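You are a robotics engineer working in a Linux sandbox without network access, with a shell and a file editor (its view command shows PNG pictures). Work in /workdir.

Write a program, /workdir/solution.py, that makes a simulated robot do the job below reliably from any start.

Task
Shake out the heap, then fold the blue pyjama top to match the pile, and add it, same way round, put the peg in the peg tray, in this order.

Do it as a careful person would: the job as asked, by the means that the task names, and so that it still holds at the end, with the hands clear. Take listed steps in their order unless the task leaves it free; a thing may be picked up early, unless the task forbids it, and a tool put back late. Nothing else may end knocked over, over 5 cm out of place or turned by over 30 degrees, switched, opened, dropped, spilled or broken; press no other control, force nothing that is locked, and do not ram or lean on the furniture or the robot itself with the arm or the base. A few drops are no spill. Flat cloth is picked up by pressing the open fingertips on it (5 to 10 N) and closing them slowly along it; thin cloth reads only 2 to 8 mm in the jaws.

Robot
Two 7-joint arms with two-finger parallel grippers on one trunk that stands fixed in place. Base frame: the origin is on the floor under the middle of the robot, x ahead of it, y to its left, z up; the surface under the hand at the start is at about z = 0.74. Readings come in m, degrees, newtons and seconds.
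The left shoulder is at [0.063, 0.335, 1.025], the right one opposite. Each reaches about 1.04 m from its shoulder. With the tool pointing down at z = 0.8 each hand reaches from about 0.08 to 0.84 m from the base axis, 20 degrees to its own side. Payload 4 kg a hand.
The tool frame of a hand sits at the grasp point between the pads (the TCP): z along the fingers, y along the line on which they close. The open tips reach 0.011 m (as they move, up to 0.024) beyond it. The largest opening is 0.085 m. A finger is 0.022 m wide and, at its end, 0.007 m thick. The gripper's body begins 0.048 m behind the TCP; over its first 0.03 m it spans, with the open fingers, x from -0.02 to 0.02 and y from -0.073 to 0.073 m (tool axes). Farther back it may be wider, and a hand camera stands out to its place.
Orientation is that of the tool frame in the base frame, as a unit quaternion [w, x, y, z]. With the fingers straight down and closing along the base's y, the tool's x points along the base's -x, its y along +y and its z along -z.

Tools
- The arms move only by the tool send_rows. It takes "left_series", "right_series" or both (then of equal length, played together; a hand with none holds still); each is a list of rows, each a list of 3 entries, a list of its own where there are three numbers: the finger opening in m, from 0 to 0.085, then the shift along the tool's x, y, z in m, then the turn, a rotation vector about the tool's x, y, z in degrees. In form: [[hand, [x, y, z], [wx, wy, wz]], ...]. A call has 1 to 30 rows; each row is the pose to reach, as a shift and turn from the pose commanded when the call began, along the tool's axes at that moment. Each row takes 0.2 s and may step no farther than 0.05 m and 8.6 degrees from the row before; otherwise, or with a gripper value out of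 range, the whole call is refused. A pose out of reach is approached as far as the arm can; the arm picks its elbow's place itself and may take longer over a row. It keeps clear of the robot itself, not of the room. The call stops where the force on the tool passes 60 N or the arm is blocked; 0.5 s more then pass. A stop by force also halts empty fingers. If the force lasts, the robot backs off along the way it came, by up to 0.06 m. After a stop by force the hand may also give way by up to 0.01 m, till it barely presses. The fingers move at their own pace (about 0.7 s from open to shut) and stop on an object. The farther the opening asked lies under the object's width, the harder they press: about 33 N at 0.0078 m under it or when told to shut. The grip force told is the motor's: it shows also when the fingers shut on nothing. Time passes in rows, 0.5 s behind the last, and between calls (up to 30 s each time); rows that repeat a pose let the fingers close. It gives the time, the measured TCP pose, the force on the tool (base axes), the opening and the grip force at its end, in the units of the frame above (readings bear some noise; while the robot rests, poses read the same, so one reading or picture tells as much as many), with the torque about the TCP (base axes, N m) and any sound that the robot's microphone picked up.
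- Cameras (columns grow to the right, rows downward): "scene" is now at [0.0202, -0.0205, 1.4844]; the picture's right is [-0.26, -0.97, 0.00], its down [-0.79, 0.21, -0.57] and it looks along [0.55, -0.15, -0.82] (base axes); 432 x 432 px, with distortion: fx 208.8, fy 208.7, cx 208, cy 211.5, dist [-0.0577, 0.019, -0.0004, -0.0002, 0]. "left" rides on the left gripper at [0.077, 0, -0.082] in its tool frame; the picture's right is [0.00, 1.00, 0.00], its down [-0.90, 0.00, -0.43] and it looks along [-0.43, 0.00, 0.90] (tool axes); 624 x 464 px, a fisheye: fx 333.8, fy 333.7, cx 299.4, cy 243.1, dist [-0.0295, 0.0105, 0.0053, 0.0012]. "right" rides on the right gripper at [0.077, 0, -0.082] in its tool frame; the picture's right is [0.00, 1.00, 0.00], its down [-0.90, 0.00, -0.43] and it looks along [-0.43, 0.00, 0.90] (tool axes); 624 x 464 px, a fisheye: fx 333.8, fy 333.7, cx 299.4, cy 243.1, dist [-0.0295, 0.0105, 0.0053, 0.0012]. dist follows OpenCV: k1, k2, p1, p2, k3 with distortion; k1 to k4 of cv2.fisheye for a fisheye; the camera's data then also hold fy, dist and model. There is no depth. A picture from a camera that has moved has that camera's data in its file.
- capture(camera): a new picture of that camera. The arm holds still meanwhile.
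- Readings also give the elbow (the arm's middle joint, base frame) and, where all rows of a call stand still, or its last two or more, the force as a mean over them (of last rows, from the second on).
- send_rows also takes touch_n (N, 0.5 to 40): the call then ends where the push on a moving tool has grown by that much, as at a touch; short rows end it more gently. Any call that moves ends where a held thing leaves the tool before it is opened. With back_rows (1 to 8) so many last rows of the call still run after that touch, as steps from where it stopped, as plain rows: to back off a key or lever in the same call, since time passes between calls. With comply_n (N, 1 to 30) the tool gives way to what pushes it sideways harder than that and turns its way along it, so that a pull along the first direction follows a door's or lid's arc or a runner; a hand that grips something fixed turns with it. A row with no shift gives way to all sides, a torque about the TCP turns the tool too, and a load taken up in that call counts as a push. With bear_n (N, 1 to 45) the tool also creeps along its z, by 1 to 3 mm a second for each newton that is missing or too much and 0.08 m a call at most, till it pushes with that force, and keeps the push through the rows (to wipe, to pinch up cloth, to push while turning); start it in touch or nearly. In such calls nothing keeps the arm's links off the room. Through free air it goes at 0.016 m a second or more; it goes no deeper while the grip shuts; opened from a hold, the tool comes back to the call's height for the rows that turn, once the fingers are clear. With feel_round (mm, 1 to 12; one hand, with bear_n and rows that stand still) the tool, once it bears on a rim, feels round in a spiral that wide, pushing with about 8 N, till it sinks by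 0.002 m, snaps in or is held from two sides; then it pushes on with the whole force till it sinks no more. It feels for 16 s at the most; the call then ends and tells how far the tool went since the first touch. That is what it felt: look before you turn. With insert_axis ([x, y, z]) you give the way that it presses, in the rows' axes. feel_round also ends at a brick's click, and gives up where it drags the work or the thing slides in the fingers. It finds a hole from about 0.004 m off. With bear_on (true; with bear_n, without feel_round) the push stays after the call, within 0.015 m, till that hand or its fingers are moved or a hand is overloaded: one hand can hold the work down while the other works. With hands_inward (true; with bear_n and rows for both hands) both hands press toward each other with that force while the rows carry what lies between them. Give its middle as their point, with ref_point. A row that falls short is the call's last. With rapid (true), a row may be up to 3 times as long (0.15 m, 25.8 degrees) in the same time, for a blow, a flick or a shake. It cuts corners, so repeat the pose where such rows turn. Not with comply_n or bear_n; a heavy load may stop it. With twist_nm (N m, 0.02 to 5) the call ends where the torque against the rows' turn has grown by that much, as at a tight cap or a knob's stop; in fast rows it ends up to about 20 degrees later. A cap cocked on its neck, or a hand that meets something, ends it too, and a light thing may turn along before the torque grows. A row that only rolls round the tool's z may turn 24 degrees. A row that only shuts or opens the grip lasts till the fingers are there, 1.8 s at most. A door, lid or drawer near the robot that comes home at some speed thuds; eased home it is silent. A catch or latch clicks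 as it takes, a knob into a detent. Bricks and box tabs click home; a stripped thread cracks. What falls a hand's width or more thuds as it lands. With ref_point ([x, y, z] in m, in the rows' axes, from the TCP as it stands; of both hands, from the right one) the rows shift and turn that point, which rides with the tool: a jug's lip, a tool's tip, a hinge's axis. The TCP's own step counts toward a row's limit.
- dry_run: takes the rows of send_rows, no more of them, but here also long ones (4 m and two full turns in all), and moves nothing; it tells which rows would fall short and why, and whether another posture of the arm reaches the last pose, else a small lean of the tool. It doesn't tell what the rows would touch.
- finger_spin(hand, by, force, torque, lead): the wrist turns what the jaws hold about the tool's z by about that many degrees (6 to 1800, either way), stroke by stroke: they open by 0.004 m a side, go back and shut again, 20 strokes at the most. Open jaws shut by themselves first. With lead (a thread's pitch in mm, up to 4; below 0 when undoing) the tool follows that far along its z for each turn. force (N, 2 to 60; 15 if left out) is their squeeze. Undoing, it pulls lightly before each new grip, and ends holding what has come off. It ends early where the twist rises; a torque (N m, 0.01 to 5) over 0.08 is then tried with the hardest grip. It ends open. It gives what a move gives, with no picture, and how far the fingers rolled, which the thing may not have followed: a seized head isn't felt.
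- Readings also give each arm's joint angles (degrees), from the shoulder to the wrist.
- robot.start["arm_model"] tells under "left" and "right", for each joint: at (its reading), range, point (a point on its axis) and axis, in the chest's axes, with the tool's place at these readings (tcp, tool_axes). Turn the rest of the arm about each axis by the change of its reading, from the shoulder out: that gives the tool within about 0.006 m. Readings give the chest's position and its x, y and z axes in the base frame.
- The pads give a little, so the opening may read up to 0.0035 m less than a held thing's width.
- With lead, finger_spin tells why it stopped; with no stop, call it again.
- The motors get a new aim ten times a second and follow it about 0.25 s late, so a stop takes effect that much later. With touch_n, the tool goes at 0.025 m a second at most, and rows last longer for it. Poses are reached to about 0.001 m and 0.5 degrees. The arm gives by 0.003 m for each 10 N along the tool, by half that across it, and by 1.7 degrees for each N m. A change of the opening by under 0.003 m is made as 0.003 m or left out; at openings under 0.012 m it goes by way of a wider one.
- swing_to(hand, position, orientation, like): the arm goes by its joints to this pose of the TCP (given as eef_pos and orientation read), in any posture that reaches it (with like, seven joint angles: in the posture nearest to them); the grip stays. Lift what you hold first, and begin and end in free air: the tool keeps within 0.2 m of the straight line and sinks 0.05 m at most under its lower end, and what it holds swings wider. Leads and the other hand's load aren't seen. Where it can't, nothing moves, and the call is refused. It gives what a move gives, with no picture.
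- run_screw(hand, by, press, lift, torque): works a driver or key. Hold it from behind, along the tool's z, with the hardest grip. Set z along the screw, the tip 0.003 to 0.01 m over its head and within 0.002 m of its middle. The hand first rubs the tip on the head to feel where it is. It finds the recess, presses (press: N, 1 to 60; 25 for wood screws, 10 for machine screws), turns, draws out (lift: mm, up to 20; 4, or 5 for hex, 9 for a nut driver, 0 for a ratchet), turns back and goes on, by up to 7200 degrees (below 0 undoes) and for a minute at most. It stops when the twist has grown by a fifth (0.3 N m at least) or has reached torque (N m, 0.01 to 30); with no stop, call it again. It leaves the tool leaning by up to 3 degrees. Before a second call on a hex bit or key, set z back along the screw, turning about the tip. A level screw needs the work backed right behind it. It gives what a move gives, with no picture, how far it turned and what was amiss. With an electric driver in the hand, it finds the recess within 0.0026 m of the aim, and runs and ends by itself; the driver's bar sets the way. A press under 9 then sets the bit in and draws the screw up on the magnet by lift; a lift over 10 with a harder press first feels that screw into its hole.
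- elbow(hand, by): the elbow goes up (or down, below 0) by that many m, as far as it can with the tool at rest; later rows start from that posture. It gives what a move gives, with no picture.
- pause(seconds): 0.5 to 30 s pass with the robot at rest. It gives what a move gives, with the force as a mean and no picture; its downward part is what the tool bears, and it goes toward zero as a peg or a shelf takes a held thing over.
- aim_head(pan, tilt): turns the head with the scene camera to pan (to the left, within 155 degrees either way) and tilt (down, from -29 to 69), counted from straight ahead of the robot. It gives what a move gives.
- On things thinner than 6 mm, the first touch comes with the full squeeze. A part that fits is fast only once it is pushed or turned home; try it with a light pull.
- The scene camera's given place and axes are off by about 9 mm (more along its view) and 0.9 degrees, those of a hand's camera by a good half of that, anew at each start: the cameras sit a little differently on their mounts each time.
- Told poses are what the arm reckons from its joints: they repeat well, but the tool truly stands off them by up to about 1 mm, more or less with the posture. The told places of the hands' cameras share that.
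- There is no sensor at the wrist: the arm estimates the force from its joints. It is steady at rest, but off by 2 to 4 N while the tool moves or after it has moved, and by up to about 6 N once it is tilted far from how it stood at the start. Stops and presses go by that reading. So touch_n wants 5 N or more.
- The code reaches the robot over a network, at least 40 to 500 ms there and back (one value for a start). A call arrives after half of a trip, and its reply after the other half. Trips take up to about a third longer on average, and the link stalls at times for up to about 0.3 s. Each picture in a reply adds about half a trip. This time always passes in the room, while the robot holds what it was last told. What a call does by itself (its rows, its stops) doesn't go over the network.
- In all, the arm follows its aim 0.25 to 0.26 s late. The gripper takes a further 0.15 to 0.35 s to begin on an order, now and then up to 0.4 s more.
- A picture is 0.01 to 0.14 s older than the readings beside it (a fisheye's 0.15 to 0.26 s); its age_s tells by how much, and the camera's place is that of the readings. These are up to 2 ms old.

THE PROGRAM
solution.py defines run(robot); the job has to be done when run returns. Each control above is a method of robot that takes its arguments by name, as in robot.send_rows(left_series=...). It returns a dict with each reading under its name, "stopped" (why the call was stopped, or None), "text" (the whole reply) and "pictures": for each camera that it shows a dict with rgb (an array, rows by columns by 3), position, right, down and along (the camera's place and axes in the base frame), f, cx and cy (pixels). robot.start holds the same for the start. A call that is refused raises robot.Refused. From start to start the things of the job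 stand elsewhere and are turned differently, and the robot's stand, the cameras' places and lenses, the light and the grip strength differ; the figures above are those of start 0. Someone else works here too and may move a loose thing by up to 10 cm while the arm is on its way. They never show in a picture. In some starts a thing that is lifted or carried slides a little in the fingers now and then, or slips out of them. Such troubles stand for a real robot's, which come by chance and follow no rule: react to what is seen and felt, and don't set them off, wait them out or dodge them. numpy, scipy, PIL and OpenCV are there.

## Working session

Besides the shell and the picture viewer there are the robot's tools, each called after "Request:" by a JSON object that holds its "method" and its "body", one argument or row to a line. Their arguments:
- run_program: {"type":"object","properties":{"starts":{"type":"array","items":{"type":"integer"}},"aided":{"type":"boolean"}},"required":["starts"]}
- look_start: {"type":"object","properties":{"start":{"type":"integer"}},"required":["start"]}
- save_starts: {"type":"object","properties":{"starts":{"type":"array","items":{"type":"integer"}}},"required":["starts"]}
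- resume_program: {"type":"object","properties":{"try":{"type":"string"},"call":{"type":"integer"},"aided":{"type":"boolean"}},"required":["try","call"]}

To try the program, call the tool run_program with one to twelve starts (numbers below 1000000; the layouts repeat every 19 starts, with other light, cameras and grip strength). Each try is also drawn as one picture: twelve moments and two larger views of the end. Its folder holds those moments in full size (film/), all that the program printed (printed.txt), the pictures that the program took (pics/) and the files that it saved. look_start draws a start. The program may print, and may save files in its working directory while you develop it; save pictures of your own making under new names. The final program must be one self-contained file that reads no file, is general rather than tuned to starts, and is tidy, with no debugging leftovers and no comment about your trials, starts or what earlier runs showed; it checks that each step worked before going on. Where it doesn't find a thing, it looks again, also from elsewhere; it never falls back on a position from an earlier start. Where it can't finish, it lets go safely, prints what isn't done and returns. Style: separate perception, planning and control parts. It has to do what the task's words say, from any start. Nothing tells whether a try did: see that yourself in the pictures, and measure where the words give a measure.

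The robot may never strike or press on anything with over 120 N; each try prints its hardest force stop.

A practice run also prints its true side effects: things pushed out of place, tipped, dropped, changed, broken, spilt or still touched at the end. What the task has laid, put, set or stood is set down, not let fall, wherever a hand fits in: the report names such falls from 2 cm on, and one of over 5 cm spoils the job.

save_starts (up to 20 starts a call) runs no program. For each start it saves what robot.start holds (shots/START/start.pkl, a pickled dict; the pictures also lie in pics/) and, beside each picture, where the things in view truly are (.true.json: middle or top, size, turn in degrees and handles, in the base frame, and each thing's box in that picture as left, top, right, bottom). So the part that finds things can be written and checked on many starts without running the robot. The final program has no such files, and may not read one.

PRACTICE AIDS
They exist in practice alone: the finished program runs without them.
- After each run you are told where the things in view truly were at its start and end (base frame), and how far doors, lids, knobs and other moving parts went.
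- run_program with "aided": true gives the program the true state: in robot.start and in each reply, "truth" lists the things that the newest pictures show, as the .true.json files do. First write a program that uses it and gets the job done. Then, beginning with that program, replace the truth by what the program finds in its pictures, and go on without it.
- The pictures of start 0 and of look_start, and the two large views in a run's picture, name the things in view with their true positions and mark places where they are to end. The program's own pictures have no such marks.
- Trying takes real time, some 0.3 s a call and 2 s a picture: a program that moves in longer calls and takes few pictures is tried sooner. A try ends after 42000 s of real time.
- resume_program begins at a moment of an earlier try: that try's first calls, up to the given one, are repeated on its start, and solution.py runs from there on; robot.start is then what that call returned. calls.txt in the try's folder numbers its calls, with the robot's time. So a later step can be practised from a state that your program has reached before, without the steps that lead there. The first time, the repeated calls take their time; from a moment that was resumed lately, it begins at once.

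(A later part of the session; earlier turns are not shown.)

```bash
cd /workdir && cat src/c_planning.py
```

```text
# -------------------------------------------------------------------------------------- planning

# Where a hand's fingertips go: its pinch, then the points it carries to, with the turn about the vertical at each.
# The jaws close along heading closing, give or take play. A rigid load keeps the lean that it was taken with.
# Over the way's last four legs the fingers are tilted by the rotation vector tilt.
Way = namedtuple('Way', 'points turns closing play rigid tilt', defaults=[False, np.zeros(3)])
# The tool's poses for a way (first over the pinch, last over the end) and the posture to begin in.
Route = namedtuple('Route', 'poses posture')
# What the top is taken by, and the points of its outline there; for the hem and the shoulders, the left hand's first.
Hold = namedtuple('Hold', 'kind points')


def fingers_down(yaw, lean=0.0):
    """Tool rotation(s): the jaws close along heading yaw + 90 and lean about that line."""
    yaw, lean = np.broadcast_arrays(yaw, lean)
    return Rotation.from_euler('ZY', np.stack([yaw, 180 + lean], -1), degrees=True)


def camera_pose(xy, height, yaw, pitch=0.0):
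    """Tool pose that holds the hand camera over a point, with that point in the free part of the picture."""
    rotation = Rotation.from_euler('y', -pitch, degrees=True) * fingers_down(yaw, 11)
    return above(xy, height) - rotation.apply(CAMERA), rotation


class Arm:
    """Kinematic model of one arm; every method works on a batch of postures."""

    RADII = np.array([0.05] * 3 + [0.07] + [0.05] * 4 + [0.055] + [0.045] * 3 + [0.03] * 2 + [0.02, 0.03, 0.04])
    TIP_BALL = 14
    COMFORT = np.array([30, 30, 30, 12, 40, 14, 25])    # joint margins below which a posture costs
    REACH = 0.3, 0.675                                  # easy distances of the wrist from the shoulder

    def __init__(self, start, hand):
        model = start['arm_model'][hand]
        chest, axes = np.array(start['chest position']), np.array(start['chest axes']).T
        self.side = SIDE[hand]
        self.rest = np.array(model['at'])
        self.low, self.high = np.array(model['range']).T
        self.low[3], self.high[3], self.low[5] = 18, self.high[3] + 4, -5    # no straight elbow or wrist
        self.points = np.array(model['point']) @ axes.T + chest
        self.axes = np.array(model['axis']) @ axes.T
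        self.axes /= length(self.axes)[:, None]
        self.tcp = axes @ model['tcp'] + chest
        self.tool = axes @ np.array(model['tool_axes']).T
        self.shoulder = self.points[1]
        self.hand_length = length(self.tcp - self.points[5]) + TIP

    def forward(self, joints):
        """TCP, tool axes, joint places and joint axes."""
        turn, shift = np.tile(np.eye(3), (len(joints), 1, 1)), np.zeros((len(joints), 3))
        points, axes = [], []
        for angles, point, axis in zip(np.radians(joints - self.rest).T, self.points, self.axes):
            points.append(turn @ point + shift)
            axes.append(turn @ axis)
            turn = turn @ Rotation.from_rotvec(angles[:, None] * axis).as_matrix()
            shift = points[-1] - turn @ point
        return turn @ self.tcp + shift, turn @ self.tool, np.stack(points, 1), np.stack(axes, 1)

    def follow(self, joints, position, rotation, steps=2):
        """Postures that the arm takes when it goes to nearby poses with the least joint motion."""
        for _ in range(steps):
            tcp, tool, points, axes = self.forward(joints)
            error = np.hstack([position - tcp, 0.3 * (rotation * Rotation.from_matrix(tool).inv()).as_rotvec()])
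            rates = np.concatenate([np.cross(axes, tcp[:, None] - points), 0.3 * axes], 2)
            step = (rates @ np.linalg.solve(rates.transpose(0, 2, 1) @ rates + 2e-4 * np.eye(6), error[..., None]))[..., 0]
            joints = joints + np.degrees(step) / np.maximum(1, 2 * np.abs(step).max(1))[:, None]
        return joints

    def posture(self, position, rotation, swivel):
        """Elbow-up postures for poses, with the elbow swung outward by swivel degrees."""
        bearing = heading((position - self.shoulder).T)
        yaw = heading(rotation.apply([0, 1, 0]).T) - 90
        roll = -self.side * wrapped(yaw - bearing - 180)
        joints = np.tile([0.0, 30, 0, 85, 0, 65, 0], (len(position), 1))
        joints[:, 0], joints[:, 2], joints[:, 4] = -self.side * bearing - 0.9 * swivel, -1.1 * swivel, 0.6 * swivel
        joints[:, 6] = np.clip(roll - 0.3 * swivel, -160, 160)
        return self.follow(joints, position, rotation, 12)

    def balls(self, joints):
        """Middles of the balls (of RADII) that stand for the links, the gripper and its camera."""
        tcp, tool, points, _ = self.forward(joints)
        x, y, z = tool.transpose(2, 0, 1)
        shoulder, elbow, wrist = points[:, 1], points[:, 3], points[:, 5]
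        return np.stack([shoulder + (elbow - shoulder) * t for t in (0.4, 0.6, 0.8, 1)]
                        + [elbow + (wrist - elbow) * t for t in (0.2, 0.4, 0.6, 0.8, 1)]
                        + [tcp - z * back for back in (0.24, 0.17, 0.11)]
                        + [tcp - z * 0.06 + y * out for out in (-0.03, 0.03)]
                        + [tcp, tcp - z * 0.09 + x * 0.077, tcp - z * 0.17 + x * 0.05], 1)

    def within_reach(self, tip, rotation):
        """The rotations, leant to or from the shoulder as little as lets the fingertips reach a point."""
        leans = np.array(sorted(range(-39, 72, 3), key=abs))
        tilts = Rotation.from_rotvec(leans[:, None] * np.r_[unit(heading(tip - self.shoulder) - 90), 0], degrees=True)
        wrists = tip - self.hand_length * np.einsum('lij,nj->nli', tilts.as_matrix(), rotation.apply(UP))
        distances = length(wrists - self.shoulder)
        return tilts[np.abs(distances - distances.clip(*self.REACH)).argmin(1)] * rotation

    def vantage(self, xy, height, yaw=None, pitch=20):
        """A camera pose over a point, or as near to it as the arm easily reaches."""
        for share in np.arange(0, 0.8, 0.02):
            pose = camera_pose(xy + share * (self.shoulder[:2] - xy), height, 180 - 90 * self.side if yaw is None else yaw, pitch)
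            if length(pose[0] - pose[1].apply(UP) * (self.hand_length - TIP) - self.shoulder) < self.REACH[1]:
                break
        return pose


class Room:
    """What stands on the table, and the free lane in which the top is folded; its u runs from the table's edge away from the robot."""

    def __init__(self, edge, outlines, pile):
        def cost(lane):
            laid = [lane.world((hem, 0) - cut) for hem in (0.46, self.depth + 0.025)]
            crowding = (np.maximum(0, 0.045 - self.clearance(laid)) ** 4).mean() ** 0.25
            return crowding + 0.04 * abs(lane.world((0.25, 0))[1] - 0.03) + 0.0002 * abs(lane.angle)

        self.pile = pile
        self.others = distance_to(outlines & (GRID_XY[..., 0] > edge + 0.1) & (pile.patch.distance > 0.14))
        self.depth = max(0.7 - edge, 0.455)    # how far up the lane the hem is laid
        cut = np.vstack([spaced(line, 0.02) * (1, share) for line in CUT.values() for share in (-1, 0, 1)]).clip(-0.22, (1, 0.22))
        self.lane = min((Frame(edge + 0.1 * abs(unit(angle)[1]), y, angle)
                         for y, angle in product(np.arange(-0.1, 0.285, 0.01), range(-24, 25, 2))), key=cost)

    def clearance(self, xy):
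        """Distance from the board under the pile, and from the other things less the gripper's girth."""
        board = (np.abs(self.pile.frame.local(xy)) - self.pile.size / 2).max(-1) - 0.028
        return np.minimum(sample(self.others, xy) - 0.04, board)

    def support(self, xy):
        """Height of what cloth lies on at a point."""
        return self.pile.height if sample(self.pile.patch.distance, [xy])[0] < 0.012 else 0.0

    def spot(self, u, gap=0.0):
        """The point at u nearest to the lane's middle round which hands that far apart come down freely."""
        def cost(w):
            return abs(w) + 5 * np.maximum(0, 0.04 - self.clearance(self.lane.world([(u, w - gap / 2), (u, w + gap / 2)]))).sum()

        return self.lane.world((u, min(np.arange(-0.1, 0.11, 0.01), key=cost)))

    def turn_to_face(self, points):
        """The turn that sets two points across the lane, the first on the left."""
        return wrapped(self.lane.angle + 90 - heading(points[0] - points[1]))

    def gaps(self, balls):
        """Free space round the balls of an arm; things of unknown height count as 0.1 tall."""
        heights = balls[..., 2] - TABLE_Z
        over_table = heights + (np.arange(len(Arm.RADII)) == Arm.TIP_BALL)
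        return np.minimum.reduce([over_table, np.maximum(sample(self.others, balls[..., :2]) - 0.01, heights - 0.1),
                                  np.maximum(sample(self.pile.patch.distance, balls[..., :2]), heights - self.pile.height)]) - Arm.RADII


class Planner:
    """Chooses how the hands are held along their ways: clear of joint limits, the room and each other."""

    Option = namedtuple('Option', 'cost balls route')

    def __init__(self, arms, room):
        self.arms, self.room = arms, room

    def options(self, hand, way):
        """The cheapest routes for one hand."""
        arm = self.arms[hand]
        offsets = [yaw for yaw in range(0, 360, 30) if abs(wrapped(yaw, 180)) <= way.play]
        leans = [(0, 1)] + list(product((-36, -24, -12, 12, 24, 36), (1,) if way.rigid else (1, 0)))
        offset, lean, kept, swivel = np.array([(o, *l, s) for o, l, s in product(offsets, leans, (0, 25, 50))], float).T
        points = [way.points[0] + 0.17 * UP, *way.points, way.points[-1] + 0.17 * UP]
        poses = []
        for index, (point, turn) in enumerate(zip(points, [0, *way.turns, way.turns[-1]])):
            tilt = Rotation.from_rotvec(way.tilt * np.clip(1 + (index - len(way.points)) / 4, 0, 1), degrees=True)
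            rotation = tilt * fingers_down(way.closing - 90 + offset + turn, lean * kept if index > 1 else lean)
            if index in (0, len(points) - 1) or (index > 1 and not way.rigid):
                rotation = arm.within_reach(point, rotation)
            lowest_edge = 0.011 * np.abs(rotation.apply([1, 0, 0])[:, 2:])
            poses.append((point - TIP * rotation.apply(UP) + lowest_edge * UP, rotation))
        postures = joints = arm.posture(*poses[0], swivel)
        strain, balls = 0, []
        for (start, first), (end, last) in zip(poses, poses[1:]):
            for t in (0.3, 0.65, 1):
                position = start + (end - start) * t
                joints = arm.follow(joints, position, first * Rotation.from_rotvec((first.inv() * last).as_rotvec() * t))
                balls.append(arm.balls(joints))
                margins = np.minimum(joints - arm.low, arm.high - joints)
                strain = np.maximum(strain, (np.maximum(0, 1 - margins / arm.COMFORT) ** 2).sum(1)
                                    + 300 * np.maximum(0, length(balls[-1][:, arm.TIP_BALL] - position) - 0.002))
        balls = np.stack(balls, 1).astype(np.float32)
        gaps = self.room.gaps(balls).min((1, 2))
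        crowding = np.maximum(0, 0.6 - gaps / 0.025) ** 2 + 400 * np.maximum(0, -0.008 - gaps)
        askew = (wrapped(offset, 180) / 48) ** 2
        costs = strain + crowding + swivel / 400 + (lean / 45) ** 2 + (askew + (lean / 35) ** 4 if way.play < 90 else 0.03 * askew)
        return [self.Option(costs[i], balls[i], Route([(p[i], r[int(i)]) for p, r in poses], postures[i]))
                for i in np.argsort(costs)[:48]]

    def cheapest(self, ways):
        """Cost and routes for the ways of one hand or of both."""
        options = {hand: self.options(hand, way) for hand, way in ways.items()}
        best, routes = np.inf, None
        for choice in sorted(product(*options.values()), key=lambda choice: sum(option.cost for option in choice)):
            cost = sum(option.cost for option in choice)
            if cost > best:
                break
            if len(choice) == 2:
                gap = (length(choice[0].balls[:, :, None] - choice[1].balls[:, None]) - Arm.RADII[:, None] - Arm.RADII).min()
                cost += 1.5 * max(0, 1 - gap / 0.05) ** 2
            if cost < best:
                best, routes = cost, {hand: option.route for hand, option in zip(options, choice)}
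        return best, routes

    def routes(self, alternatives, limit=6):
        """Routes per hand for the cheapest of some sets of ways."""
        cost, routes = min(map(self.cheapest, alternatives), key=lambda plan: plan[0], default=(np.inf, None))
        if cost > limit:
            raise Failed('the arms cannot reach there')
        return routes


def ready_to_fold(planner, lie, least_fit):
    """The top's frame if it lies flat on its front in the lane, collar toward the robot and both sides in reach; else None."""
    room = planner.room
    body, fit = fit_body(lie.top, lie.frame)
    placed = abs(wrapped(body.angle - room.lane.angle - 180)) < 20 and length(room.lane.local(body.origin) - (room.depth, 0)) < 0.09
    if placed and fit > least_fit and not lie.top.shows_print():
        with suppress(Failed):
            for side in (1, -1):
                planner.routes(ways_to_fold_side(room, lie.top, body, side), limit=4.5)
            return body
    return None


def open_edges(room, lie):
    """The holds by an edge of the top whose both ends lie open, the most promising first.

    An edge that hung free lies flat, so each of them opens the next: a side, the shoulders, the hem.
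    """
    if lie.top.area < 0.07:
        return []
    sides = (1, -1) if lie.top.shows_print() else (-1, 1)    # of the left and the right hand, to lay the top on its front
    (hems, hem_gaps), (shoulders, shoulder_gaps), (cuffs, cuff_gaps) = (
        zip(*(lie.corner(name, side) for side in sides)) for name in ('hem', 'shoulder', 'cuff'))
    hem_open = (lie.top.area > 0.09 and max(hem_gaps) < 0.052 and length(hems[0] - hems[1]) > 0.245
                and np.abs(sample(lie.top.distance, spaced(hems, 0.01))).max() < 0.025)
    by_hem = [Hold('hem', hems)] if hem_open else []
    by_shoulders = [Hold('shoulders', shoulders)] if max(shoulder_gaps) < 0.075 and length(shoulders[0] - shoulders[1]) > 0.2 else []
    by_side = [Hold('side', (hems[i], cuffs[i])) for i in np.argsort(np.add(hem_gaps, cuff_gaps))
               if hem_gaps[i] < 0.04 and cuff_gaps[i] < 0.07 and lie.shows('side', sides[i], 0.02) > 0.6]
    if hem_open and abs(room.turn_to_face(hems)) > 125:
        return by_side + [Hold('hem', hems[::-1])] + by_shoulders
    return by_hem + (by_shoulders + by_side if max(shoulder_gaps) < 0.03 else by_side + by_shoulders)


def possible_holds(room, lie, done):
    """The holds to shake the top out by, best first; done lists the kinds that were used before."""
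    top = lie.top
    if room.support(top.middle) and top.shows_print():    # a packet that is to be folded anew
        corners = room.pile.frame.world(room.pile.size * [(0.5, 0.45), (0.5, -0.45)])
        return [Hold('shoulders', [top.nearest(corner) for corner in corners])] + [Hold('tip', [tip]) for tip in outer_tips(top)]
    repeated = [kind for kind in done[-1:] if kind == 'side' or done[-2:] == [kind] * 2]
    holds = [hold for hold in open_edges(room, lie) if hold.kind not in repeated] if 'tip' in done[-11:] else []
    near = top.outline[room.lane.local(top.outline)[:, 0].argmin()]
    reach = length(top.outline - near)
    reach[top.tips(120)] += 0.04
    ends = near, top.outline[reach.argmax()]
    if done[-1:] == ['tip']:
        return holds + [Hold('ends', ends)] * bool(length(ends[0] - ends[1]) > 0.36) + [Hold('tip', ends[1:]), Hold('tip', ends[:1])]
    tips = outer_tips(top)
    if done[-1:] == ['ends']:    # go on with a corner that hung free
        tips.sort(key=lambda tip: -room.lane.local(tip)[0])
    return holds + [Hold('tip', [tip]) for tip in tips]


def pair_ways(grips, closing, play, stations, **manner):
    """Ways for two hands that hold cloth between them; a station is (middle, turn, gap, height)."""
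    across = heading(grips['left'] - grips['right'])
    return {hand: Way([grips[hand]] + [above(middle + SIDE[hand] * gap / 2 * unit(across + turn), height)
                                       for middle, turn, gap, height in stations],
                      [0] + [station[1] for station in stations], closing, play, **manner) for hand in HANDS}


def raising(room, grips, goal, gap):
    """Three stations that lift the cloth clear to a goal, where the hands are side by side."""
    middle, line = (grips['left'] + grips['right'])[:2] / 2, grips['left'] - grips['right']
    turn = room.turn_to_face([grips[hand] for hand in HANDS])
    return [(0.9 * middle + 0.1 * goal, 0.1 * turn, min(gap, length(line)), 0.19),
            (0.45 * middle + 0.55 * goal, 0.55 * turn, gap, 0.38), (goal, turn, gap, 0.5)]


def grip_at(room, xy, height):
    return above(xy, room.support(xy) + height)


def ways_by_one_tip(room, top, hold):
    """Lift the top by a tip and drag it out toward the robot."""
    grip = top.inside(hold.points[0], 0.045)
    hang = room.spot(0.28)
    points = [grip_at(room, grip, 0.012), above(0.7 * grip + 0.3 * hang, 0.27), above(hang, 0.57)]
    points += [above(room.spot(u), height) for u, height in ((0.56, 0.46), (0.4, 0.25), (0.08, 0.015))]
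    return [{hand: Way(points, [0] * len(points), heading(grip - hold.points[0]), 90)} for hand in HANDS]


def ways_by_two_points(room, top, hold):
    """Lift the top by two points, stretch it and lay it out toward the robot."""
    orders = [order for order in (hold.points, hold.points[::-1]) if abs(room.turn_to_face(order)) < 125]
    alternatives = []
    for order in orders[:1 if hold.kind == 'shoulders' else 2]:
        grips = {hand: grip_at(room, top.inside(point, 0.045), 0.008) for hand, point in zip(HANDS, order)}
        line = grips['left'] - grips['right']
        widest = 0.48 if hold.kind == 'ends' else min(length(line) + 0.07, 0.48)
        aside = 0.02 * room.lane.axes[1] * (1 if order is hold.points else -1) * (hold.kind == 'side')    # the collar lies beyond the cuff
        stations = raising(room, grips, room.spot(0.3), min(length(line), 0.4) - 0.015)
        hang, turn = stations[-1][:2]
        stations += [(hang, turn, widest, 0.5), (room.spot(0.55) + aside, turn, widest, 0.39),
                     (room.spot(0.37) + aside, turn, widest, 0.23), (room.spot(0.1, widest) + aside, turn, widest, 0.013)]
        alternatives.append(pair_ways(grips, heading(line) + 90, 90, stations))
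    return alternatives


def ways_by_hem(room, top, hold):
    """Lift the top by its hem and lay it down away from the robot."""
    grips = {hand: grip_at(room, top.inside(point, 0.05), 0.005) for hand, point in zip(HANDS, hold.points)}
    line = grips['left'] - grips['right']
    gap = np.clip(0.255, length(line), length(line) + 0.026) + 0.004    # draws the wrinkles out of the hem
    stations = raising(room, grips, room.lane.world((room.depth - 0.42, 0)), gap)
    stations += [(room.lane.world((room.depth - back, 0)), stations[-1][1], gap, height)
                 for back, height in ((0.45, 0.44), (0.27, 0.31), (0.0, 0.012))]
    return [pair_ways(grips, heading(line) + 90, 60, stations)]


def plan_shake(planner, lie, done):
    """The best hold that the arms can reach, with their routes."""
    holds = possible_holds(planner.room, lie, done)
    for limit, hold in product((2.5, 6), holds):
        ways = {'tip': ways_by_one_tip, 'hem': ways_by_hem}.get(hold.kind, ways_by_two_points)
        with suppress(Failed):
            return hold.kind, planner.routes(ways(planner.room, lie.top, hold), limit)
    raise Failed('the arms cannot reach the top')


def tipping(direction, degrees):
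    """The tilt that lets the fingertips trail a hand going in a direction, so that the edge they hold falls flat."""
    return degrees * np.r_[unit(direction + 90), 0]


def fold_way(start, direction, travel, heights, play, tilt):
    """An arc from a pinch to a release."""
    points = [above(start + unit(direction) * travel * (1 - np.cos(t * np.pi)) / 2,
                    np.interp(t, (0, 1), heights) + 0.4 * travel * np.sin(t * np.pi)) for t in (0, 0.25, 0.5, 0.75, 1)]
    return Way(points, [0] * len(points), direction, play, tilt=tipping(direction, tilt))


def ways_to_fold_side(room, top, body, side):
    """Fold a side in at half the pile's width, by the hem's corner and the sleeve's tip."""
    inset = EDGE_PINCH[1]
    uw = body.local(top.points) * (1, side)
    outermost = uw[np.argmax(np.where(uw[:, 0] > 0.26, uw @ (0.3, 1), -1))]
    sleeve = uw[length(uw - outermost) < 0.04, 0].mean().clip(0.29, 0.35)
    ways = []
    for u, tuck, release, play in ((0.028, TUCK[0], 0.02, 30), (sleeve, TUCK[1], 0.028, 60)):
        w = (side * top.span(body, 0, u)).max() - inset
        w -= np.clip(0.025 - room.clearance([body.world((u, side * w))])[0], 0, 0.04)
        travel = min(2 * (w - inset), w + 0.2) - room.pile.size[1] + 2 * tuck    # closing the jaws draws some cloth in
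        if travel < 0.02:
            raise Failed('the top is too narrow to fold')
        ways.append(fold_way(body.world((u, side * w)), body.angle - 90 * side, travel, (0.004, release), play, 43))
    return [dict(zip(HANDS, order)) for order in (ways, ways[::-1])]


def end_grips(top, frame, inward, sideways):
    """Places (u, w) near both corners of the end from which u runs, by the hand that is nearer."""
    start = frame.local(top.outline)[:, 0].min()
    across = top.span(frame, 0, start + 0.035) + (sideways, -sideways)
    hands = HANDS if abs(wrapped(frame.angle)) > 90 else HANDS[::-1]
    return {hand: np.array([top.span(frame, 1, w)[0] + inward, w]) for hand, w in zip(hands, across)}


def ways_to_fold_in_half(top, body):
    """Bring the hem up along the middle of the strip, to just short of the collar."""
    hem, chest = (body.world((u, top.span(body, 0, u).mean())) for u in (0.035, 0.33))
    strip = Frame(*hem, heading(chest - hem))
    grips = end_grips(top, strip, DEEP_PINCH[1], 0.019)
    crease = (np.mean([u for u, _ in grips.values()]) + strip.local(top.outline)[:, 0].max() - 0.053) / 2
    return [{hand: fold_way(strip.world(grip), strip.angle, 2 * (crease - grip[0]), (0.007, 0.03), 0, 12) for hand, grip in grips.items()}]


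def ways_to_pile(room, top, packet, size, aim):
    """Lift the packet by its fold, set its collar on the pile and lay the rest down front up, at aim in the pile's frame."""
    pile = room.pile
    grips = {hand: grip_at(room, packet.world(grip), 0.015) for hand, grip in end_grips(top, packet, FOLD_PINCH[1], 0.022).items()}
    middle, gap = (grips['left'] + grips['right'])[:2] / 2, length(grips['left'] - grips['right'])
    turn, hang, ahead = wrapped(pile.frame.angle - packet.angle, 180), size[0] - 0.042, unit(packet.angle)
    end = 0.035 - size[0] / 2
    stations = [(middle + 0.05 * ahead, 0, gap, room.support(middle) + 0.12), (middle + 0.12 * ahead, 0, gap, pile.height + hang + 0.065)]
    stations += [(pile.frame.world(aim + (u, 0)), turn, gap, pile.height + height) for u, height in
                 ((0.128, hang + 0.065), (0.105, hang - 0.005), (0.01, 0.62 * hang), (end + 0.03, 0.05), (end, 0.018))]
    return [pair_ways(grips, packet.angle, 0, stations, tilt=tipping(pile.frame.angle + 180, 30))]


def ways_for_peg(peg, tray):
    """Take the peg across its middle and bring it low over the tray's rim, to lie along the tray."""
    start, goal = peg.rectangle()[0], tray.rectangle()[0]
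    points = [above(start.origin, 0.003), above(start.origin, 0.075), above(goal.origin, 0.075), above(goal.origin, 0.003)]
    turn = wrapped(goal.angle - start.angle, 180)
    return [{hand: Way(points, [0, 0, by, by], start.angle + 90, 0, rigid=True)}
            for hand in HANDS for by in (turn, turn - np.copysign(180, turn))]
```

```bash
cd /workdir && cat src/d_control.py src/e_task.py
```

```text
# --------------------------------------------------------------------------------------- control

class Hands:
    """Moves the hands through poses of the base frame and takes their cameras' pictures."""

    def __init__(self, robot):
        self.robot, self.reading = robot, robot.start
        self.arms = {hand: Arm(robot.start, hand) for hand in HANDS}
        self.aim = {hand: self.measured(hand) for hand in HANDS}
        self.opening = {hand: min(self.width(hand), OPEN) for hand in HANDS}
        self.mount_error = {hand: np.zeros(6) for hand in HANDS}

    def call(self, tool, **arguments):
        try:
            reply = getattr(self.robot, tool)(**arguments)
        except self.robot.Refused as refusal:
            raise Failed(f'{tool} was refused: {refusal}') from None
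        self.reading = {**self.reading, **reply}
        return reply

    def measured(self, hand):
        return (np.array(self.reading[hand + '_eef_pos']),
                Rotation.from_quat(np.roll(self.reading[hand + '_orientation'], -1)))

    def fingertips(self, hand):
        position, rotation = self.measured(hand)
        return position + TIP * rotation.apply(UP)

    def width(self, hand):
        return self.reading[hand + '_gripper_width']

    def holds(self, hand):
        return self.opening[hand] == 0 and 0.001 < self.width(hand) < 0.028

    def is_at(self, hand, pose, near=0.003, turned=1.0):
        position, rotation = self.measured(hand)
        return length(position - pose[0]) < near and np.degrees((rotation.inv() * pose[1]).magnitude()) < turned

    def picture(self, hand):
        camera = dict(self.call('capture', camera=hand)['pictures'][hand])
        camera['position'] = np.array(camera['position'])
        camera['axes'] = np.array([camera[name] for name in ('right', 'down', 'along')])
        camera['clear'] = clear_pixels(camera, *self.measured(hand), self.width(hand))
        return remounted(camera, self.mount_error[hand])

    def swing(self, hand, pose, posture=None):
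        """Take an empty hand through free air to a pose."""
        position, rotation = pose
        if posture is None:
            if self.is_at(hand, pose):
                return
            posture = self.arms[hand].posture(position[None], Rotation.concatenate([rotation]), np.array([10.0]))[0]
        self.call('swing_to', hand=hand, position=position.tolist(),
                  orientation=np.roll(rotation.as_quat(), 1).tolist(), like=posture.tolist())
        self.aim[hand] = self.measured(hand)
        if not self.is_at(hand, pose, 0.01, 3):
            raise Failed(f'the {hand} arm was stopped on its way')

    def rest_pose(self, hand):
        return self.arms[hand].vantage(np.array([0.42, 0.4 * SIDE[hand]]), 0.5, pitch=10)

    def go(self, goals):
        """Swing the hands to (pose, posture) goals; a hand without one rests at its side. If one is in the way, it gives room."""
        rests = [(hand, (self.rest_pose(hand), None)) for hand in HANDS]
        idle = [rest for rest in rests if rest[0] not in goals]
        busy = sorted(goals.items(), key=lambda goal: -goal[1][0][0][0])
        orders = [idle + busy, busy[::-1] + idle, rests + busy, rests[::-1] + busy[::-1]]
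        for order in orders:
            try:
                for hand, goal in order:
                    self.swing(hand, *goal)
                return
            except Failed:
                if order is orders[-1]:
                    raise

    def look_from(self, hand, pose):
        self.go({hand: (pose, None)})
        self.set_opening({hand: OPEN})
        return self.picture(hand)

    def send(self, rows, **options):
        """Play rows of (position, rotation, opening) per hand. Returns whether they ran to their end."""
        for first in range(0, len(next(iter(rows.values()))), 30):
            parts = {hand: series[first:first + 30] for hand, series in rows.items()}
            arguments = {}
            for hand, part in parts.items():
                origin, back = self.aim[hand][0], self.aim[hand][1].inv()
                arguments[hand + '_series'] = [
                    [float(opening), back.apply(position - origin).tolist(), (back * rotation).as_rotvec(degrees=True).tolist()]
                    for position, rotation, opening in part]
            stopped = self.call('send_rows', **arguments, **options)['stopped']
            arrived = not stopped
            for hand, part in parts.items():
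                position, rotation, self.opening[hand] = part[-1]
                if 'bear_n' in options and not stopped:
                    push = rotation.apply(UP)
                    self.aim[hand] = position + push * ((self.measured(hand)[0] - position) @ push + 0.002), rotation
                else:
                    arrived &= self.is_at(hand, part[-1], 0.025, 12)
                    self.aim[hand] = (position, rotation) if self.is_at(hand, part[-1]) and not stopped else self.measured(hand)
            if not arrived:
                return False
        return True

    def move(self, poses, step=0.045, opening=None, **options):
        """Take hands together in straight lines through their lists of poses."""
        rows = {hand: [] for hand in poses}
        last = {hand: self.aim[hand] for hand in poses}
        for goals in zip(*poses.values()):
            legs = {hand: (goal[0] - last[hand][0], (last[hand][1].inv() * goal[1]).as_rotvec())
                    for hand, goal in zip(poses, goals)}
            count = max(int(max(length(shift) / step, np.degrees(length(turn)) / 8)) + 1 for shift, turn in legs.values())
            for hand, (shift, turn) in legs.items():
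                rows[hand] += [(last[hand][0] + shift * t, last[hand][1] * Rotation.from_rotvec(turn * t),
                                self.opening[hand] if opening is None else opening) for t in np.arange(1, count + 1) / count]
            last = dict(zip(poses, goals))
        return self.send(rows, **options)

    def shift(self, shifts, **options):
        return self.move({hand: [(self.aim[hand][0] + by, self.aim[hand][1])] for hand, by in shifts.items()}, **options)

    def set_opening(self, openings):
        rows = {hand: [(*self.aim[hand], opening)] for hand, opening in openings.items() if abs(opening - self.opening[hand]) > 0.002}
        if rows:
            self.send(rows)

    def reach(self, routes, opening):
        self.set_opening(dict.fromkeys(routes, opening))
        self.go({hand: (route.poses[0], route.posture) for hand, route in routes.items()})

    def pinch(self, poses, opening):
        """Press the open fingertips on the cloth and close them slowly along it."""
        self.set_opening(dict.fromkeys(poses, opening))
        if not self.move({hand: [pose] for hand, pose in poses.items()}, step=0.03):
            raise Failed('a hand was stopped on its way down to the cloth')
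        self.send({hand: [(*self.aim[hand], opening * share) for share in (1, 1, 0.75, 0.5, 0.25, 0)] for hand in poses}, bear_n=7)

    def pick_up(self, routes, opening, step=0.045):
        """Pinch the cloth and begin to carry it. Where a hand has no hold, the cloth is put back and pinched anew."""
        self.reach(routes, opening)
        for wider in (0, 0.007, 0.014):
            self.pinch({hand: route.poses[1] for hand, route in routes.items() if not self.holds(hand)}, opening + wider)
            if all(map(self.holds, routes)):
                with suppress(Failed):
                    return self.carry(routes, 2, 3, step)
                self.move({hand: [(route.poses[1][0] + 0.01 * UP, route.poses[1][1])] for hand, route in routes.items()}, step)
            if all(map(self.holds, routes)):
                break
            self.shift({hand: 0.025 * UP for hand in routes if not self.holds(hand)})
        raise Failed('the cloth could not be picked up')

    def carry(self, routes, first, last=-1, step=0.045):
        """Follow a part of the routes with a load."""
        arrived = self.move({hand: route.poses[first:last] for hand, route in routes.items()}, step)
        self.check_hold(routes)
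        if not arrived:
            raise Failed('the hands were stopped with their load')

    def check_hold(self, hands):
        for hand in hands:
            if not self.holds(hand):
                raise Failed(f'the {hand} hand lost its hold')

    def shake(self, hands, stroke):
        self.send({hand: [(self.aim[hand][0] + np.multiply(stroke, out), self.aim[hand][1], 0) for out in (1, 1, 0, 0) * 2]
                   for hand in hands}, rapid=True)
        self.check_hold(hands)

    def stretch(self, routes, index):
        """Part the hands toward a pose of their routes till the cloth is taut. Gives routes that keep that gap."""
        self.move({hand: [route.poses[index]] for hand, route in routes.items()}, step=0.005, touch_n=5)
        self.check_hold(routes)
        return {hand: route._replace(poses=[(position + self.aim[hand][0] - route.poses[index][0], rotation)
                                            for position, rotation in route.poses]) for hand, route in routes.items()}

    def release(self, routes, opening=0.032, stroke=None):
        """Open, stroke the cloth's edge flat if asked, draw the fingers back along their length and rise."""
        self.set_opening(dict.fromkeys(routes, opening))
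        if stroke is not None:
            self.shift(dict.fromkeys(routes, np.r_[stroke, 0]), step=0.015)
        self.move({hand: [(self.aim[hand][0] - 0.035 * self.aim[hand][1].apply(UP), self.aim[hand][1]), route.poses[-1]]
                   for hand, route in routes.items()})

    def fold_over(self, routes, direction, opening):
        """Take an edge of the cloth and lay it over."""
        self.pick_up(routes, opening, step=0.025)
        self.carry(routes, 3, step=0.03)
        self.release(routes, 0.022, 0.012 * unit(direction))

    def raise_hand(self, hand, height):
        """Bring the fingertips straight up to a height, if they are lower."""
        rise = TABLE_Z + height - self.fingertips(hand)[2]
        if rise > 0.005:
            self.shift({hand: rise * UP})

    def lower_to(self, hand, tip):
        """Bring the fingertips to a point, with the fingers as upright as they reach."""
        rotation = fingers_down([heading(self.aim[hand][1].apply([0, 1, 0])) - 90])
        rotation = self.arms[hand].within_reach(tip, rotation)[0]
        return tip - TIP * rotation.apply(UP), rotation


# ------------------------------------------------------------------------------------------ task

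SHAKES, FOLDS = 30, 8    # how often these are tried at most
PATIENCE = 3000          # seconds after which the top is not folded anew


class Job:
    """The steps of the job; each looks at what it did before the next begins."""

    VIEWPOINTS = np.array([(0.45, 0.1), (0.45, -0.35), (0.45, 0.4), (0.45, -0.6), (0.7, 0.2), (0.7, -0.4), (0.3, -0.1)])

    def __init__(self, robot):
        self.hands = Hands(robot)
        self.room = self.planner = None

    def find(self, name, near, altitude=0.58, height=None):
        """The patch of a thing: looked for round a point first, then all over the table."""
        found = None
        for xy in (np.asarray(near), *self.VIEWPOINTS):
            for _ in range(3):
                hand = 'left' if xy[1] > (-0.08 if name == 'top' else 0.08) else 'right'
                camera = self.hands.look_from(hand, self.hands.arms[hand].vantage(xy + (0, 0.02 * SIDE[hand]), altitude))
                patch = View(camera, height or LOOKS[name].height).find(name)
                if not patch:
                    break
                found = patch if not found or patch.whole or patch.area > found.area else found
                if patch.whole and length(patch.middle - xy) < 0.3 * altitude:
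                    return patch
                xy = patch.better_viewpoint()
            if found:
                return found
            altitude = 0.58
        raise Failed(f'the {name} is nowhere to be seen')

    def calibrate(self, hand, name, xy, others):
        """Learn how a hand's camera sits from views of a thing and from other poses. Gives the corrected pictures."""
        arm = self.hands.arms[hand]
        xy = xy + 0.04 * unit(heading(arm.shoulder[:2] - xy))
        poses = others + [camera_pose(xy, 0.45, 180 + arm.side * turn) for turn in (70, -110)]
        cameras = [self.hands.look_from(hand, pose) for pose in poses]
        self.hands.mount_error[hand] = mount_error(cameras, name)
        return [remounted(camera, self.hands.mount_error[hand]) for camera in cameras]

    def survey(self):
        """Calibrate both hand cameras and map the table."""
        left, right = (self.hands.arms[hand] for hand in HANDS)
        xy = self.find('pile', self.VIEWPOINTS[1]).middle
        cameras = self.calibrate('right', 'pile', xy, [right.vantage(xy + (dx, 0), 0.45, pitch=5) for dx in (-0.07, 0.12)])
        piles = [View(camera, LOOKS['pile'].height).find('pile') for camera in cameras]
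        if not all(piles):
            raise Failed('the pile does not show from all sides')
        pile = read_pile(self.find('pile', piles[-1].middle, 0.45, outline_height(*piles[:2])))
        xy = self.find('top', self.VIEWPOINTS[0]).middle
        cameras = self.calibrate('left', 'top', xy, [left.vantage(xy + (0.14, 0.12), 0.55), left.vantage(xy - (0.14, 0), 0.45, pitch=0)])
        views = [View(camera, 0) for camera in cameras]
        edge = np.vstack([view.table_edge() for view in views])
        if not len(edge):
            raise Failed("the table's edge does not show")
        self.room = Room(np.median(edge[:, 0]), views[0].sharp_outlines() | views[-1].sharp_outlines(), pile)
        self.planner = Planner(self.hands.arms, self.room)

    def look(self):
        return self.find('top', self.room.lane.world((self.room.depth - 0.22, 0)))

    def look_at_pile(self):
        pile = self.room.pile
        self.room.pile = read_pile(self.find('pile', pile.frame.origin, 0.45, pile.patch.view.height))

    def let_go(self):
        """Lay down the cloth that the hands hold, over the lane, and lift them clear."""
        hands = self.hands
        holding = [hand for hand in HANDS if hands.holds(hand)]
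        empty = [hand for hand in HANDS if hand not in holding]
        hands.set_opening({hand: 0.04 for hand in empty if hands.opening[hand] < 0.03})
        for hand in empty:
            hands.raise_hand(hand, 0.17)
        tips = {hand: hands.fingertips(hand) for hand in holding}
        if any(tip[2] - TABLE_Z > self.room.support(tip[:2]) + 0.04 for tip in tips.values()):
            middle = np.mean(list(tips.values()), 0)
            for hand in empty:
                hands.shift({hand: (0, 0.15 * SIDE[hand], 0)})
                with suppress(Failed):
                    hands.swing(hand, hands.rest_pose(hand))
            stations = above(self.room.spot(0.35), max(middle[2] - TABLE_Z, 0.3)), above(self.room.spot(0.15), 0.03)
            hands.move({hand: [hands.lower_to(hand, station + (tip - middle) * (0.6, 0.6, 0)) for station in stations]
                        for hand, tip in tips.items()})
        hands.set_opening(dict.fromkeys(holding, 0.04))
        for hand in holding:
            hands.raise_hand(hand, 0.17)

    def shake_out(self, kind, routes):
        """Lift the top, shake it and lay it down again."""
        hands = self.hands
        hands.pick_up(routes, 0.03 if kind == 'hem' else 0.033)
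        hanging = 4 if kind == 'tip' else 5
        hands.carry(routes, 3, hanging)
        if kind not in ('tip', 'hem'):
            routes = hands.stretch(routes, hanging)
            hanging += 1
        hands.shake(routes, (0.05, 0, -0.03) if kind == 'hem' else (0, 0, -0.1))
        hands.carry(routes, hanging)
        hands.release(routes)

    def spread_out(self, done):
        """Shake the top out till it lies flat on its front, collar toward the robot. Gives its patch and frame."""
        for attempt in range(SHAKES):
            try:
                lie = Lie(self.look())
                body = done and ready_to_fold(self.planner, lie, 0.6 if attempt < 12 else 0.35)
                if body:
                    return lie.top, body
                kind, routes = plan_shake(self.planner, lie, done)
                done.append(kind)
                self.shake_out(kind, routes)
            except Failed:
                self.let_go()
        raise Failed('the top never lay flat')

    def fold(self, top, body):
        """Fold the sides in and the hem up. Gives the packet's patch and the heading of its collar."""
        along = np.linspace(0.04, 0.36, 9)
        crease = self.room.pile.size[1] / 2 - np.interp(along, (0, 0.32), TUCK)
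        for side in (1, -1):
            routes = self.planner.routes(ways_to_fold_side(self.room, top, body, side))
            self.hands.fold_over(routes, body.angle - 90 * side, EDGE_PINCH[0])
            top = self.look()
            if side == 1:
                body = fit_body(top, body, side)[0]
            beyond = [(side * top.span(body, 0, u)).max() for u in along] - crease
            if beyond.max() > 0.024 or beyond.min() < -0.028:
                raise Failed('a side did not fold in straight')
        routes = self.planner.routes(ways_to_fold_in_half(top, body))
        self.hands.fold_over(routes, body.angle, DEEP_PINCH[0])
        top = self.find('top', body.world((0.33, 0)), 0.5, 0.015)
        if not is_square(top, body.angle, self.room.pile.size - 0.011):    # it spreads a little when it is carried
            raise Failed('the packet is not square')
        return top, body.angle

    def add_to_pile(self, top, collar):
        """Lay the packet on the pile, and lay it anew while it is not square on it."""
        hands, pile, aim = self.hands, self.room.pile, np.zeros(2)
        for _ in range(3):
            routes = self.planner.routes(ways_to_pile(self.room, top, *top.rectangle(collar), aim))
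            collar = pile.frame.angle
            hands.pick_up(routes, FOLD_PINCH[0], step=0.025)
            hands.carry(routes, 3, 5, step=0.025)
            hands.carry(routes, 5, step=0.03)
            hands.release(routes, stroke=-0.022 * unit(collar))
            top = self.find('top', pile.frame.origin, 0.45, pile.height + 0.008)
            if not is_neat(top, pile):
                raise Failed('the packet does not lie neatly on the pile')
            edges = pile.frame.local(top.outline)
            edges = np.array([edges.min(0) + pile.size / 2, edges.max(0) - pile.size / 2])
            if np.abs(edges).max() < 0.021:
                return
            aim = aim - 0.7 * edges.mean(0).clip(-0.03, 0.03)
        raise Failed('the packet does not lie square on the pile')

    def fold_and_pile(self):
        self.survey()
        shakes = []
        for attempts_left in range(FOLDS - 1, -1, -1):
            flat = self.spread_out(shakes)
            try:
                packet = self.fold(*flat)
                self.look_at_pile()
                return self.add_to_pile(*packet)
            except Failed:
                if not attempts_left or self.hands.reading['time_s'] > PATIENCE:
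                    raise
                self.let_go()

    def move_peg(self, peg, tray):
        """Take the peg and set it down in the tray, looking last thing before each descent."""
        hands = self.hands
        routes = self.planner.routes(ways_for_peg(peg, tray))
        (hand, route), = routes.items()
        over, grip, lifted, brought, floor, _ = route.poses
        hands.reach(routes, 0.05)
        if not View(hands.picture(hand), peg.view.height).still_shows('peg', peg):
            raise Failed('the peg has been moved')
        hands.move({hand: [(grip[0] + 0.025 * UP, grip[1])]})
        hands.move({hand: [grip]}, step=0.005, touch_n=8)
        if not hands.is_at(hand, grip, 0.006, 3):
            raise Failed('the fingers met something over the peg')
        hands.set_opening({hand: 0})
        try:
            if not 0.008 < hands.width(hand) < 0.028:
                raise Failed('the fingers missed the peg')
            hands.carry(routes, 2, 4, step=0.03)
            if not View(hands.picture(hand), tray.view.height).still_shows('tray', tray):
                raise Failed('the tray has been moved')
            if not self.set_down(hand, floor):
                raise Failed('the peg met something over the tray')
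        except Failed:
            if hands.holds(hand):
                hands.raise_hand(hand, 0.075)
                hands.move({hand: [lifted]}, step=0.03)
                self.set_down(hand, grip)
            raise
        hands.release(routes, 0.036)

    def set_down(self, hand, pose):
        """Lower the peg till it rests. Returns whether it got down to the table or to a thin floor on it."""
        self.hands.move({hand: [(pose[0] + 0.04 * UP, pose[1])]}, step=0.02)
        for _ in range(2):
            self.hands.move({hand: [pose]}, step=0.005, touch_n=6)
            if self.hands.is_at(hand, pose, 0.009, 3):
                return True
        return False

    def put_peg_away(self):
        peg, tray, problem = (self.VIEWPOINTS[1],) * 2 + (None,)
        for _ in range(8):
            patches = self.find('tray', tray, 0.4), self.find('peg', peg, 0.4)
            tray, peg = (patch.middle for patch in patches)
            if (sample(patches[0].distance, patches[1].outline) < 0).all():
                return
            try:
                self.move_peg(*patches[::-1])
                peg = tray
            except Failed as failure:
                problem = failure
                self.hands.set_opening({hand: 0.036 for hand in HANDS if self.hands.opening[hand] == 0})
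                self.let_go()
        raise Failed(f'the peg is not in the tray: {problem}')


def run(robot):
    job = Job(robot)
    steps = [('shaking out the top, folding it and adding it to the pile', job.fold_and_pile),
             ('putting the peg in its tray', job.put_peg_away)]
    try:
        while steps:
            steps[0][1]()
            steps.pop(0)
    except Failed as failure:
        print(f'Not done: {"; ".join(name for name, _ in steps)} ({failure}).')
    with suppress(Failed):
        job.let_go()
        job.hands.go({})
```

```bash
cd /workdir && cat src/devlog.py src/devtail.py build.sh ed.py ev2.sh src/exp5.py mkexp.py; ls runs | tail -40; nproc; df -h . | tail -1
```

```text
# ======== development only ========
import time, json, pickle, traceback
LOG = open('log.txt', 'w')
np.set_printoptions(precision=3, suppress=True, linewidth=200, legacy='1.25')
def log(*a): print(*a, file=LOG, flush=True)
DEV = dict(calls=0, truth={}, n=0)
def _brief(r):
    out = ['t=%.1f' % r['time_s']]
    for h in HANDS:
        out.append('%s p%s f%s w%.4f q%s' % (h[0].upper(), np.round(r[h+'_eef_pos'], 3).tolist(), r[h+'_contact_force'], r[h+'_gripper_width'], np.round(r[h+'_joint angles']).astype(int).tolist()))
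    out += [l for l in r['text'].split('\n') if not l.startswith(('time_s', 'left_', 'right_', 'chest', 'head pan')) and 'allow a turn' not in l]
    if r['stopped']: out.append('STOPPED')
    return ' | '.join(out).replace(', ', ',')
_call = Hands.call
def _logged(self, tool, **kw):
    t = time.time()
    try: r = _call(self, tool, **kw)
    except Failed as e: log('REFUSED', tool, kw.get('hand'), kw.get('position'), e); raise
    DEV['calls'] += 1
    if tool == 'capture':
        DEV['truth'] = {x['name']: x for x in r.get('truth') or [] if 'centre' in x}
        log('#%d cap %s' % (DEV['calls'], kw['camera']), json.dumps({k: v for k, v in DEV['truth'].get('blue pyjama top', {}).items() if k in ('top_z', 'own_corners', 'lies_open', 'neck')}))
    else:
        name = tool if tool != 'send_rows' else 'rows%d' % len(kw.get('left_series', kw.get('right_series'))) + ''.join(' ' + k for k in kw if 'series' not in k)
        log('#%d %s %.0fs' % (DEV['calls'], name, time.time() - t), _brief(r))
    return r
Hands.call = _logged

_finit = Failed.__init__
def _failed(self, *a):
    log('FAILED:', *a); Exception.__init__(self, *a)
Failed.__init__ = _failed
_cheapest = Planner.cheapest
def _cheap(self, ways):
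    c, r = _cheapest(self, ways)
    log('   plan', list(ways), 'cost %.2f' % c)
    return c, r
Planner.cheapest = _cheap
def _px(xy): return tuple(int(round(v)) for v in ((CORNER - np.asarray(xy)[:2]) / CELL)[::-1])
def _save():
    if DEV.get('img') is not None: cv2.imwrite(DEV['imgname'], DEV['img'][..., ::-1])
_find = Job.find
def _found(self, name, *a, **k):
    p = _find(self, name, *a, **k)
    DEV['n'] += 1
    img = p.view.rgb.copy(); img[~p.view.seen] //= 3
    DEV['img'], DEV['imgname'], DEV['patch'] = img, 'look_%02d_%s.jpg' % (DEV['n'], name), p
    cv2.putText(img, '%d #%d %s' % (DEV['n'], DEV['calls'], name), (5, 20), 0, 0.6, (255, 255, 0), 2)
    pickle.dump(p.view.camera, open('look_%02d_%s.pkl' % (DEV['n'], name), 'wb'))
    fr, size = p.rectangle()
    log('LOOK', DEV['n'], name, 'mid', p.middle, 'area %.4f' % p.area, 'whole', p.whole, 'rect', size, '%.1f' % fr.angle, 'print', p.shows_print() if name == 'top' else '')
    _save()
    return p
Job.find = _found
_pinch = Hands.pick_up
def _pinched(self, routes, opening, **kw):
    img = DEV['img']
    for h, r in routes.items():
        col = (255, 0, 0) if h == 'left' else (0, 255, 0)
        pts = [p + TIP * q.apply(UP) for p, q in r.poses[1:-1]]
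        cv2.circle(img, _px(pts[0]), 5, col, 2)
        for a, b in zip(pts, pts[1:]): cv2.line(img, _px(a), _px(b), col, 1)
        log('   route', h, [np.round(p, 3).tolist() for p in pts], 'tilts', [int(np.degrees(np.arccos(-q.apply(UP)[2].clip(-1, 1)))) for p, q in r.poses])
    _save()
    return _pinch(self, routes, opening, **kw)
Hands.pick_up = _pinched
def _traced(cls, name):
    f = getattr(cls, name)
    def g(self, *a, **k):
        label = a[0] if name == 'shake_out' else name
        log('=== %s (after call %d, t=%.0f)' % (label, DEV['calls'], self.hands.reading['time_s']))
        if DEV.get('img') is not None and name not in ('let_go',):
            cv2.putText(DEV['img'], label, (5, 45), 0, 0.6, (255, 255, 0), 2); _save()
        return f(self, *a, **k)
    setattr(cls, name, g)
for _n in ('survey', 'let_go', 'shake_out', 'fold', 'add_to_pile', 'move_peg'): _traced(Job, _n)
_survey = Job.survey
def _surveyed(self):
    _survey(self)
    r = self.room
    edge = r.lane.origin[0] - 0.1 * abs(unit(r.lane.angle)[1])
    log('ROOM edge %.3f lane %.2f %d pile' % (edge, r.lane.origin[1], r.lane.angle), r.pile.frame.origin, '%.1f' % r.pile.frame.angle, r.pile.size, '%.3f' % r.pile.height, 'err', self.hands.mount_error)
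    pickle.dump(dict(mount=self.hands.mount_error, edge=edge, others=r.others, pilecam=r.pile.patch.view.camera, pileh=r.pile.patch.view.height, start={k: self.hands.robot.start[k] for k in ('arm_model', 'chest position', 'chest axes')}), open('room.pkl', 'wb'))
Job.survey = _surveyed
_fit_body = fit_body
def fit_body(top, guess, folded=0):
    fr, fit = _fit_body(top, guess, folded)
    log('   fit', fr.origin, '%.1f' % fr.angle, 'fit %.2f' % fit)
    return fr, fit
_linit = Lie.__init__
def _lie(self, top):
    _linit(self, top)
    if top.area > 0.07 and DEV.get('img') is not None:
        for line, side in product(CUT.values(), (1, -1)):
            for p in self.frame.world(spaced(line, 0.012) * (1, side)): cv2.circle(DEV['img'], _px(p), 1, (90, 0, 90), -1)
        _save()
Lie.__init__ = _lie
SHAKES = 14
FOLDS = 4
PATIENCE = 0

_run = run
def run(robot):
    try: _run(robot)
    except BaseException as e: log(traceback.format_exc()); print('CRASH', repr(e)[:200])
#!/bin/bash
# build.sh [final | dev [runfile]]
cd /workdir
if [ "$1" = final ]; then cat src/[a-f]_*.py > solution.py
else cat src/[a-f]_*.py src/devlog.py $2 src/devtail.py > solution.py; fi
python3 -m py_compile solution.py && wc -l solution.py
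def sub(f, a, b):
    s = open(f).read(); assert s.count(a) == 1, (f, a[:50], s.count(a)); open(f, 'w').write(s.replace(a, b))
def between(f, a, z, b):
    s = open(f).read(); i = s.index(a); j = s.index(z, i); open(f, 'w').write(s[:i] + b + s[j:])
A, B, C, D, E, V = ['src/' + n + '.py' for n in ('a_head', 'b_perception', 'c_planning', 'd_control', 'e_task', 'devlog')]
#!/bin/bash
# ev2.sh RUNPREFIX : one line per run
for d in /workdir/runs/$1*; do echo "--- $(basename $d) $(grep ROOM $d/log.txt | cut -c1-85)"; grep -E '^(===|FAILED|LOOK [0-9]+ top|Traceback|[A-Za-z]*Error)' $d/log.txt | grep -v "swing_to was refused" | grep -v "=== let_go" | sed -E -e 's/^LOOK ([0-9]+) top.*/\1/' -e 's/^=== (\w+) .*t=([0-9]+).*/\1@\2/' -e 's/^FAILED: (.*)/<\1>/' | tr '\n' ' '; echo; done

def run(robot):
    job = resumed(robot); hands = job.hands; pile = job.room.pile
    top = job.find('top', (0.44, 0.07), 0.5, 0.015)
    routes = job.planner.routes(ways_to_pile(job.room, top, *top.rectangle(180), np.zeros(2)))
    def snap():
        for c in ('left', 'right'): hands.call('capture', camera=c)
    hands.pick_up(routes, FOLD_PINCH[0], step=0.025)
    hands.carry(routes, 3, 5, step=0.025)
    snap()
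    hands.carry(routes, 5, step=0.03)
    snap()
    hands.release(routes, stroke=-0.022 * unit(pile.frame.angle))
    top = job.find('top', pile.frame.origin, 0.45, pile.height + 0.008)
"""mkexp.py RUN... -> src/exproom.py : lets a resumed run skip the survey (picks the room by the chest's place)"""
import sys, pickle, glob, numpy as np, sv, base64, zlib, t6
blobs = []
for run in sys.argv[1:]:
    r = pickle.load(open(glob.glob('runs/' + run + '*/room.pkl')[0], 'rb'))
    room = t6.room_of(run).room; pile = room.pile
    blobs.append(dict(mount={h: v.tolist() for h, v in r['mount'].items()}, lane=(*map(float, room.lane.origin), float(room.lane.angle)), depth=float(room.depth), pileh=float(r['pileh']), start=r['start'],
        others=np.argwhere(room.others == 0).astype(np.int16).tolist(),
        pile=(pile.frame.origin.tolist(), float(pile.frame.angle), pile.size.tolist(), float(pile.height), pile.patch.outline.round(4).tolist())))
open('src/exproom.py', 'w').write('''
import base64, zlib, types
BLOBS = pickle.loads(zlib.decompress(base64.b64decode(%r)))
def resumed(robot):
    BLOB = min(BLOBS, key=lambda b: sum(np.abs(np.subtract(b['start'][k], robot.start[k])).sum() for k in ('chest position', 'chest axes')))
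    log('room', BLOBS.index(BLOB))
    robot.start.update(BLOB['start'])
    job = Job(robot); job.hands.mount_error = {h: np.array(v) for h, v in BLOB['mount'].items()}
    room = job.room = Room.__new__(Room); room.lane, room.depth = Frame(*BLOB['lane']), BLOB['depth']
    m = np.zeros(GRID, bool); m[tuple(np.array(BLOB['others']).T)] = True; room.others = distance_to(m)
    o, a, size, h, line = BLOB['pile']
    view = types.SimpleNamespace(seen=np.ones(GRID, bool), height=BLOB['pileh'])
    room.pile = Pile(Frame(*o, a), np.array(size), h, Patch(view, np.array([_px(p) for p in line], np.int32)[:, None]))
    job.planner = Planner(job.hands.arms, room)
    return job
''' % base64.b64encode(zlib.compress(pickle.dumps(blobs))).decode())
025_start42
026_start1
027_start38
027_start40
027_start41
027_start44
027_start45
027_start46
027_start47
027_start48
027_start50
027_start51
028_start52
028_start54
028_start55
028_start56
028_start58
028_start59
028_start61
028_start62
028_start63
028_start66
028_start68
028_start69
029_start63
030_start63
031_start63
032_start63
033_start70
033_start71
033_start72
033_start73
033_start74
033_start75
033_start76
033_start78
033_start79
033_start83
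033_start85
033_start88
2
/dev/vda        252G  3.3G   78G   5% /
```

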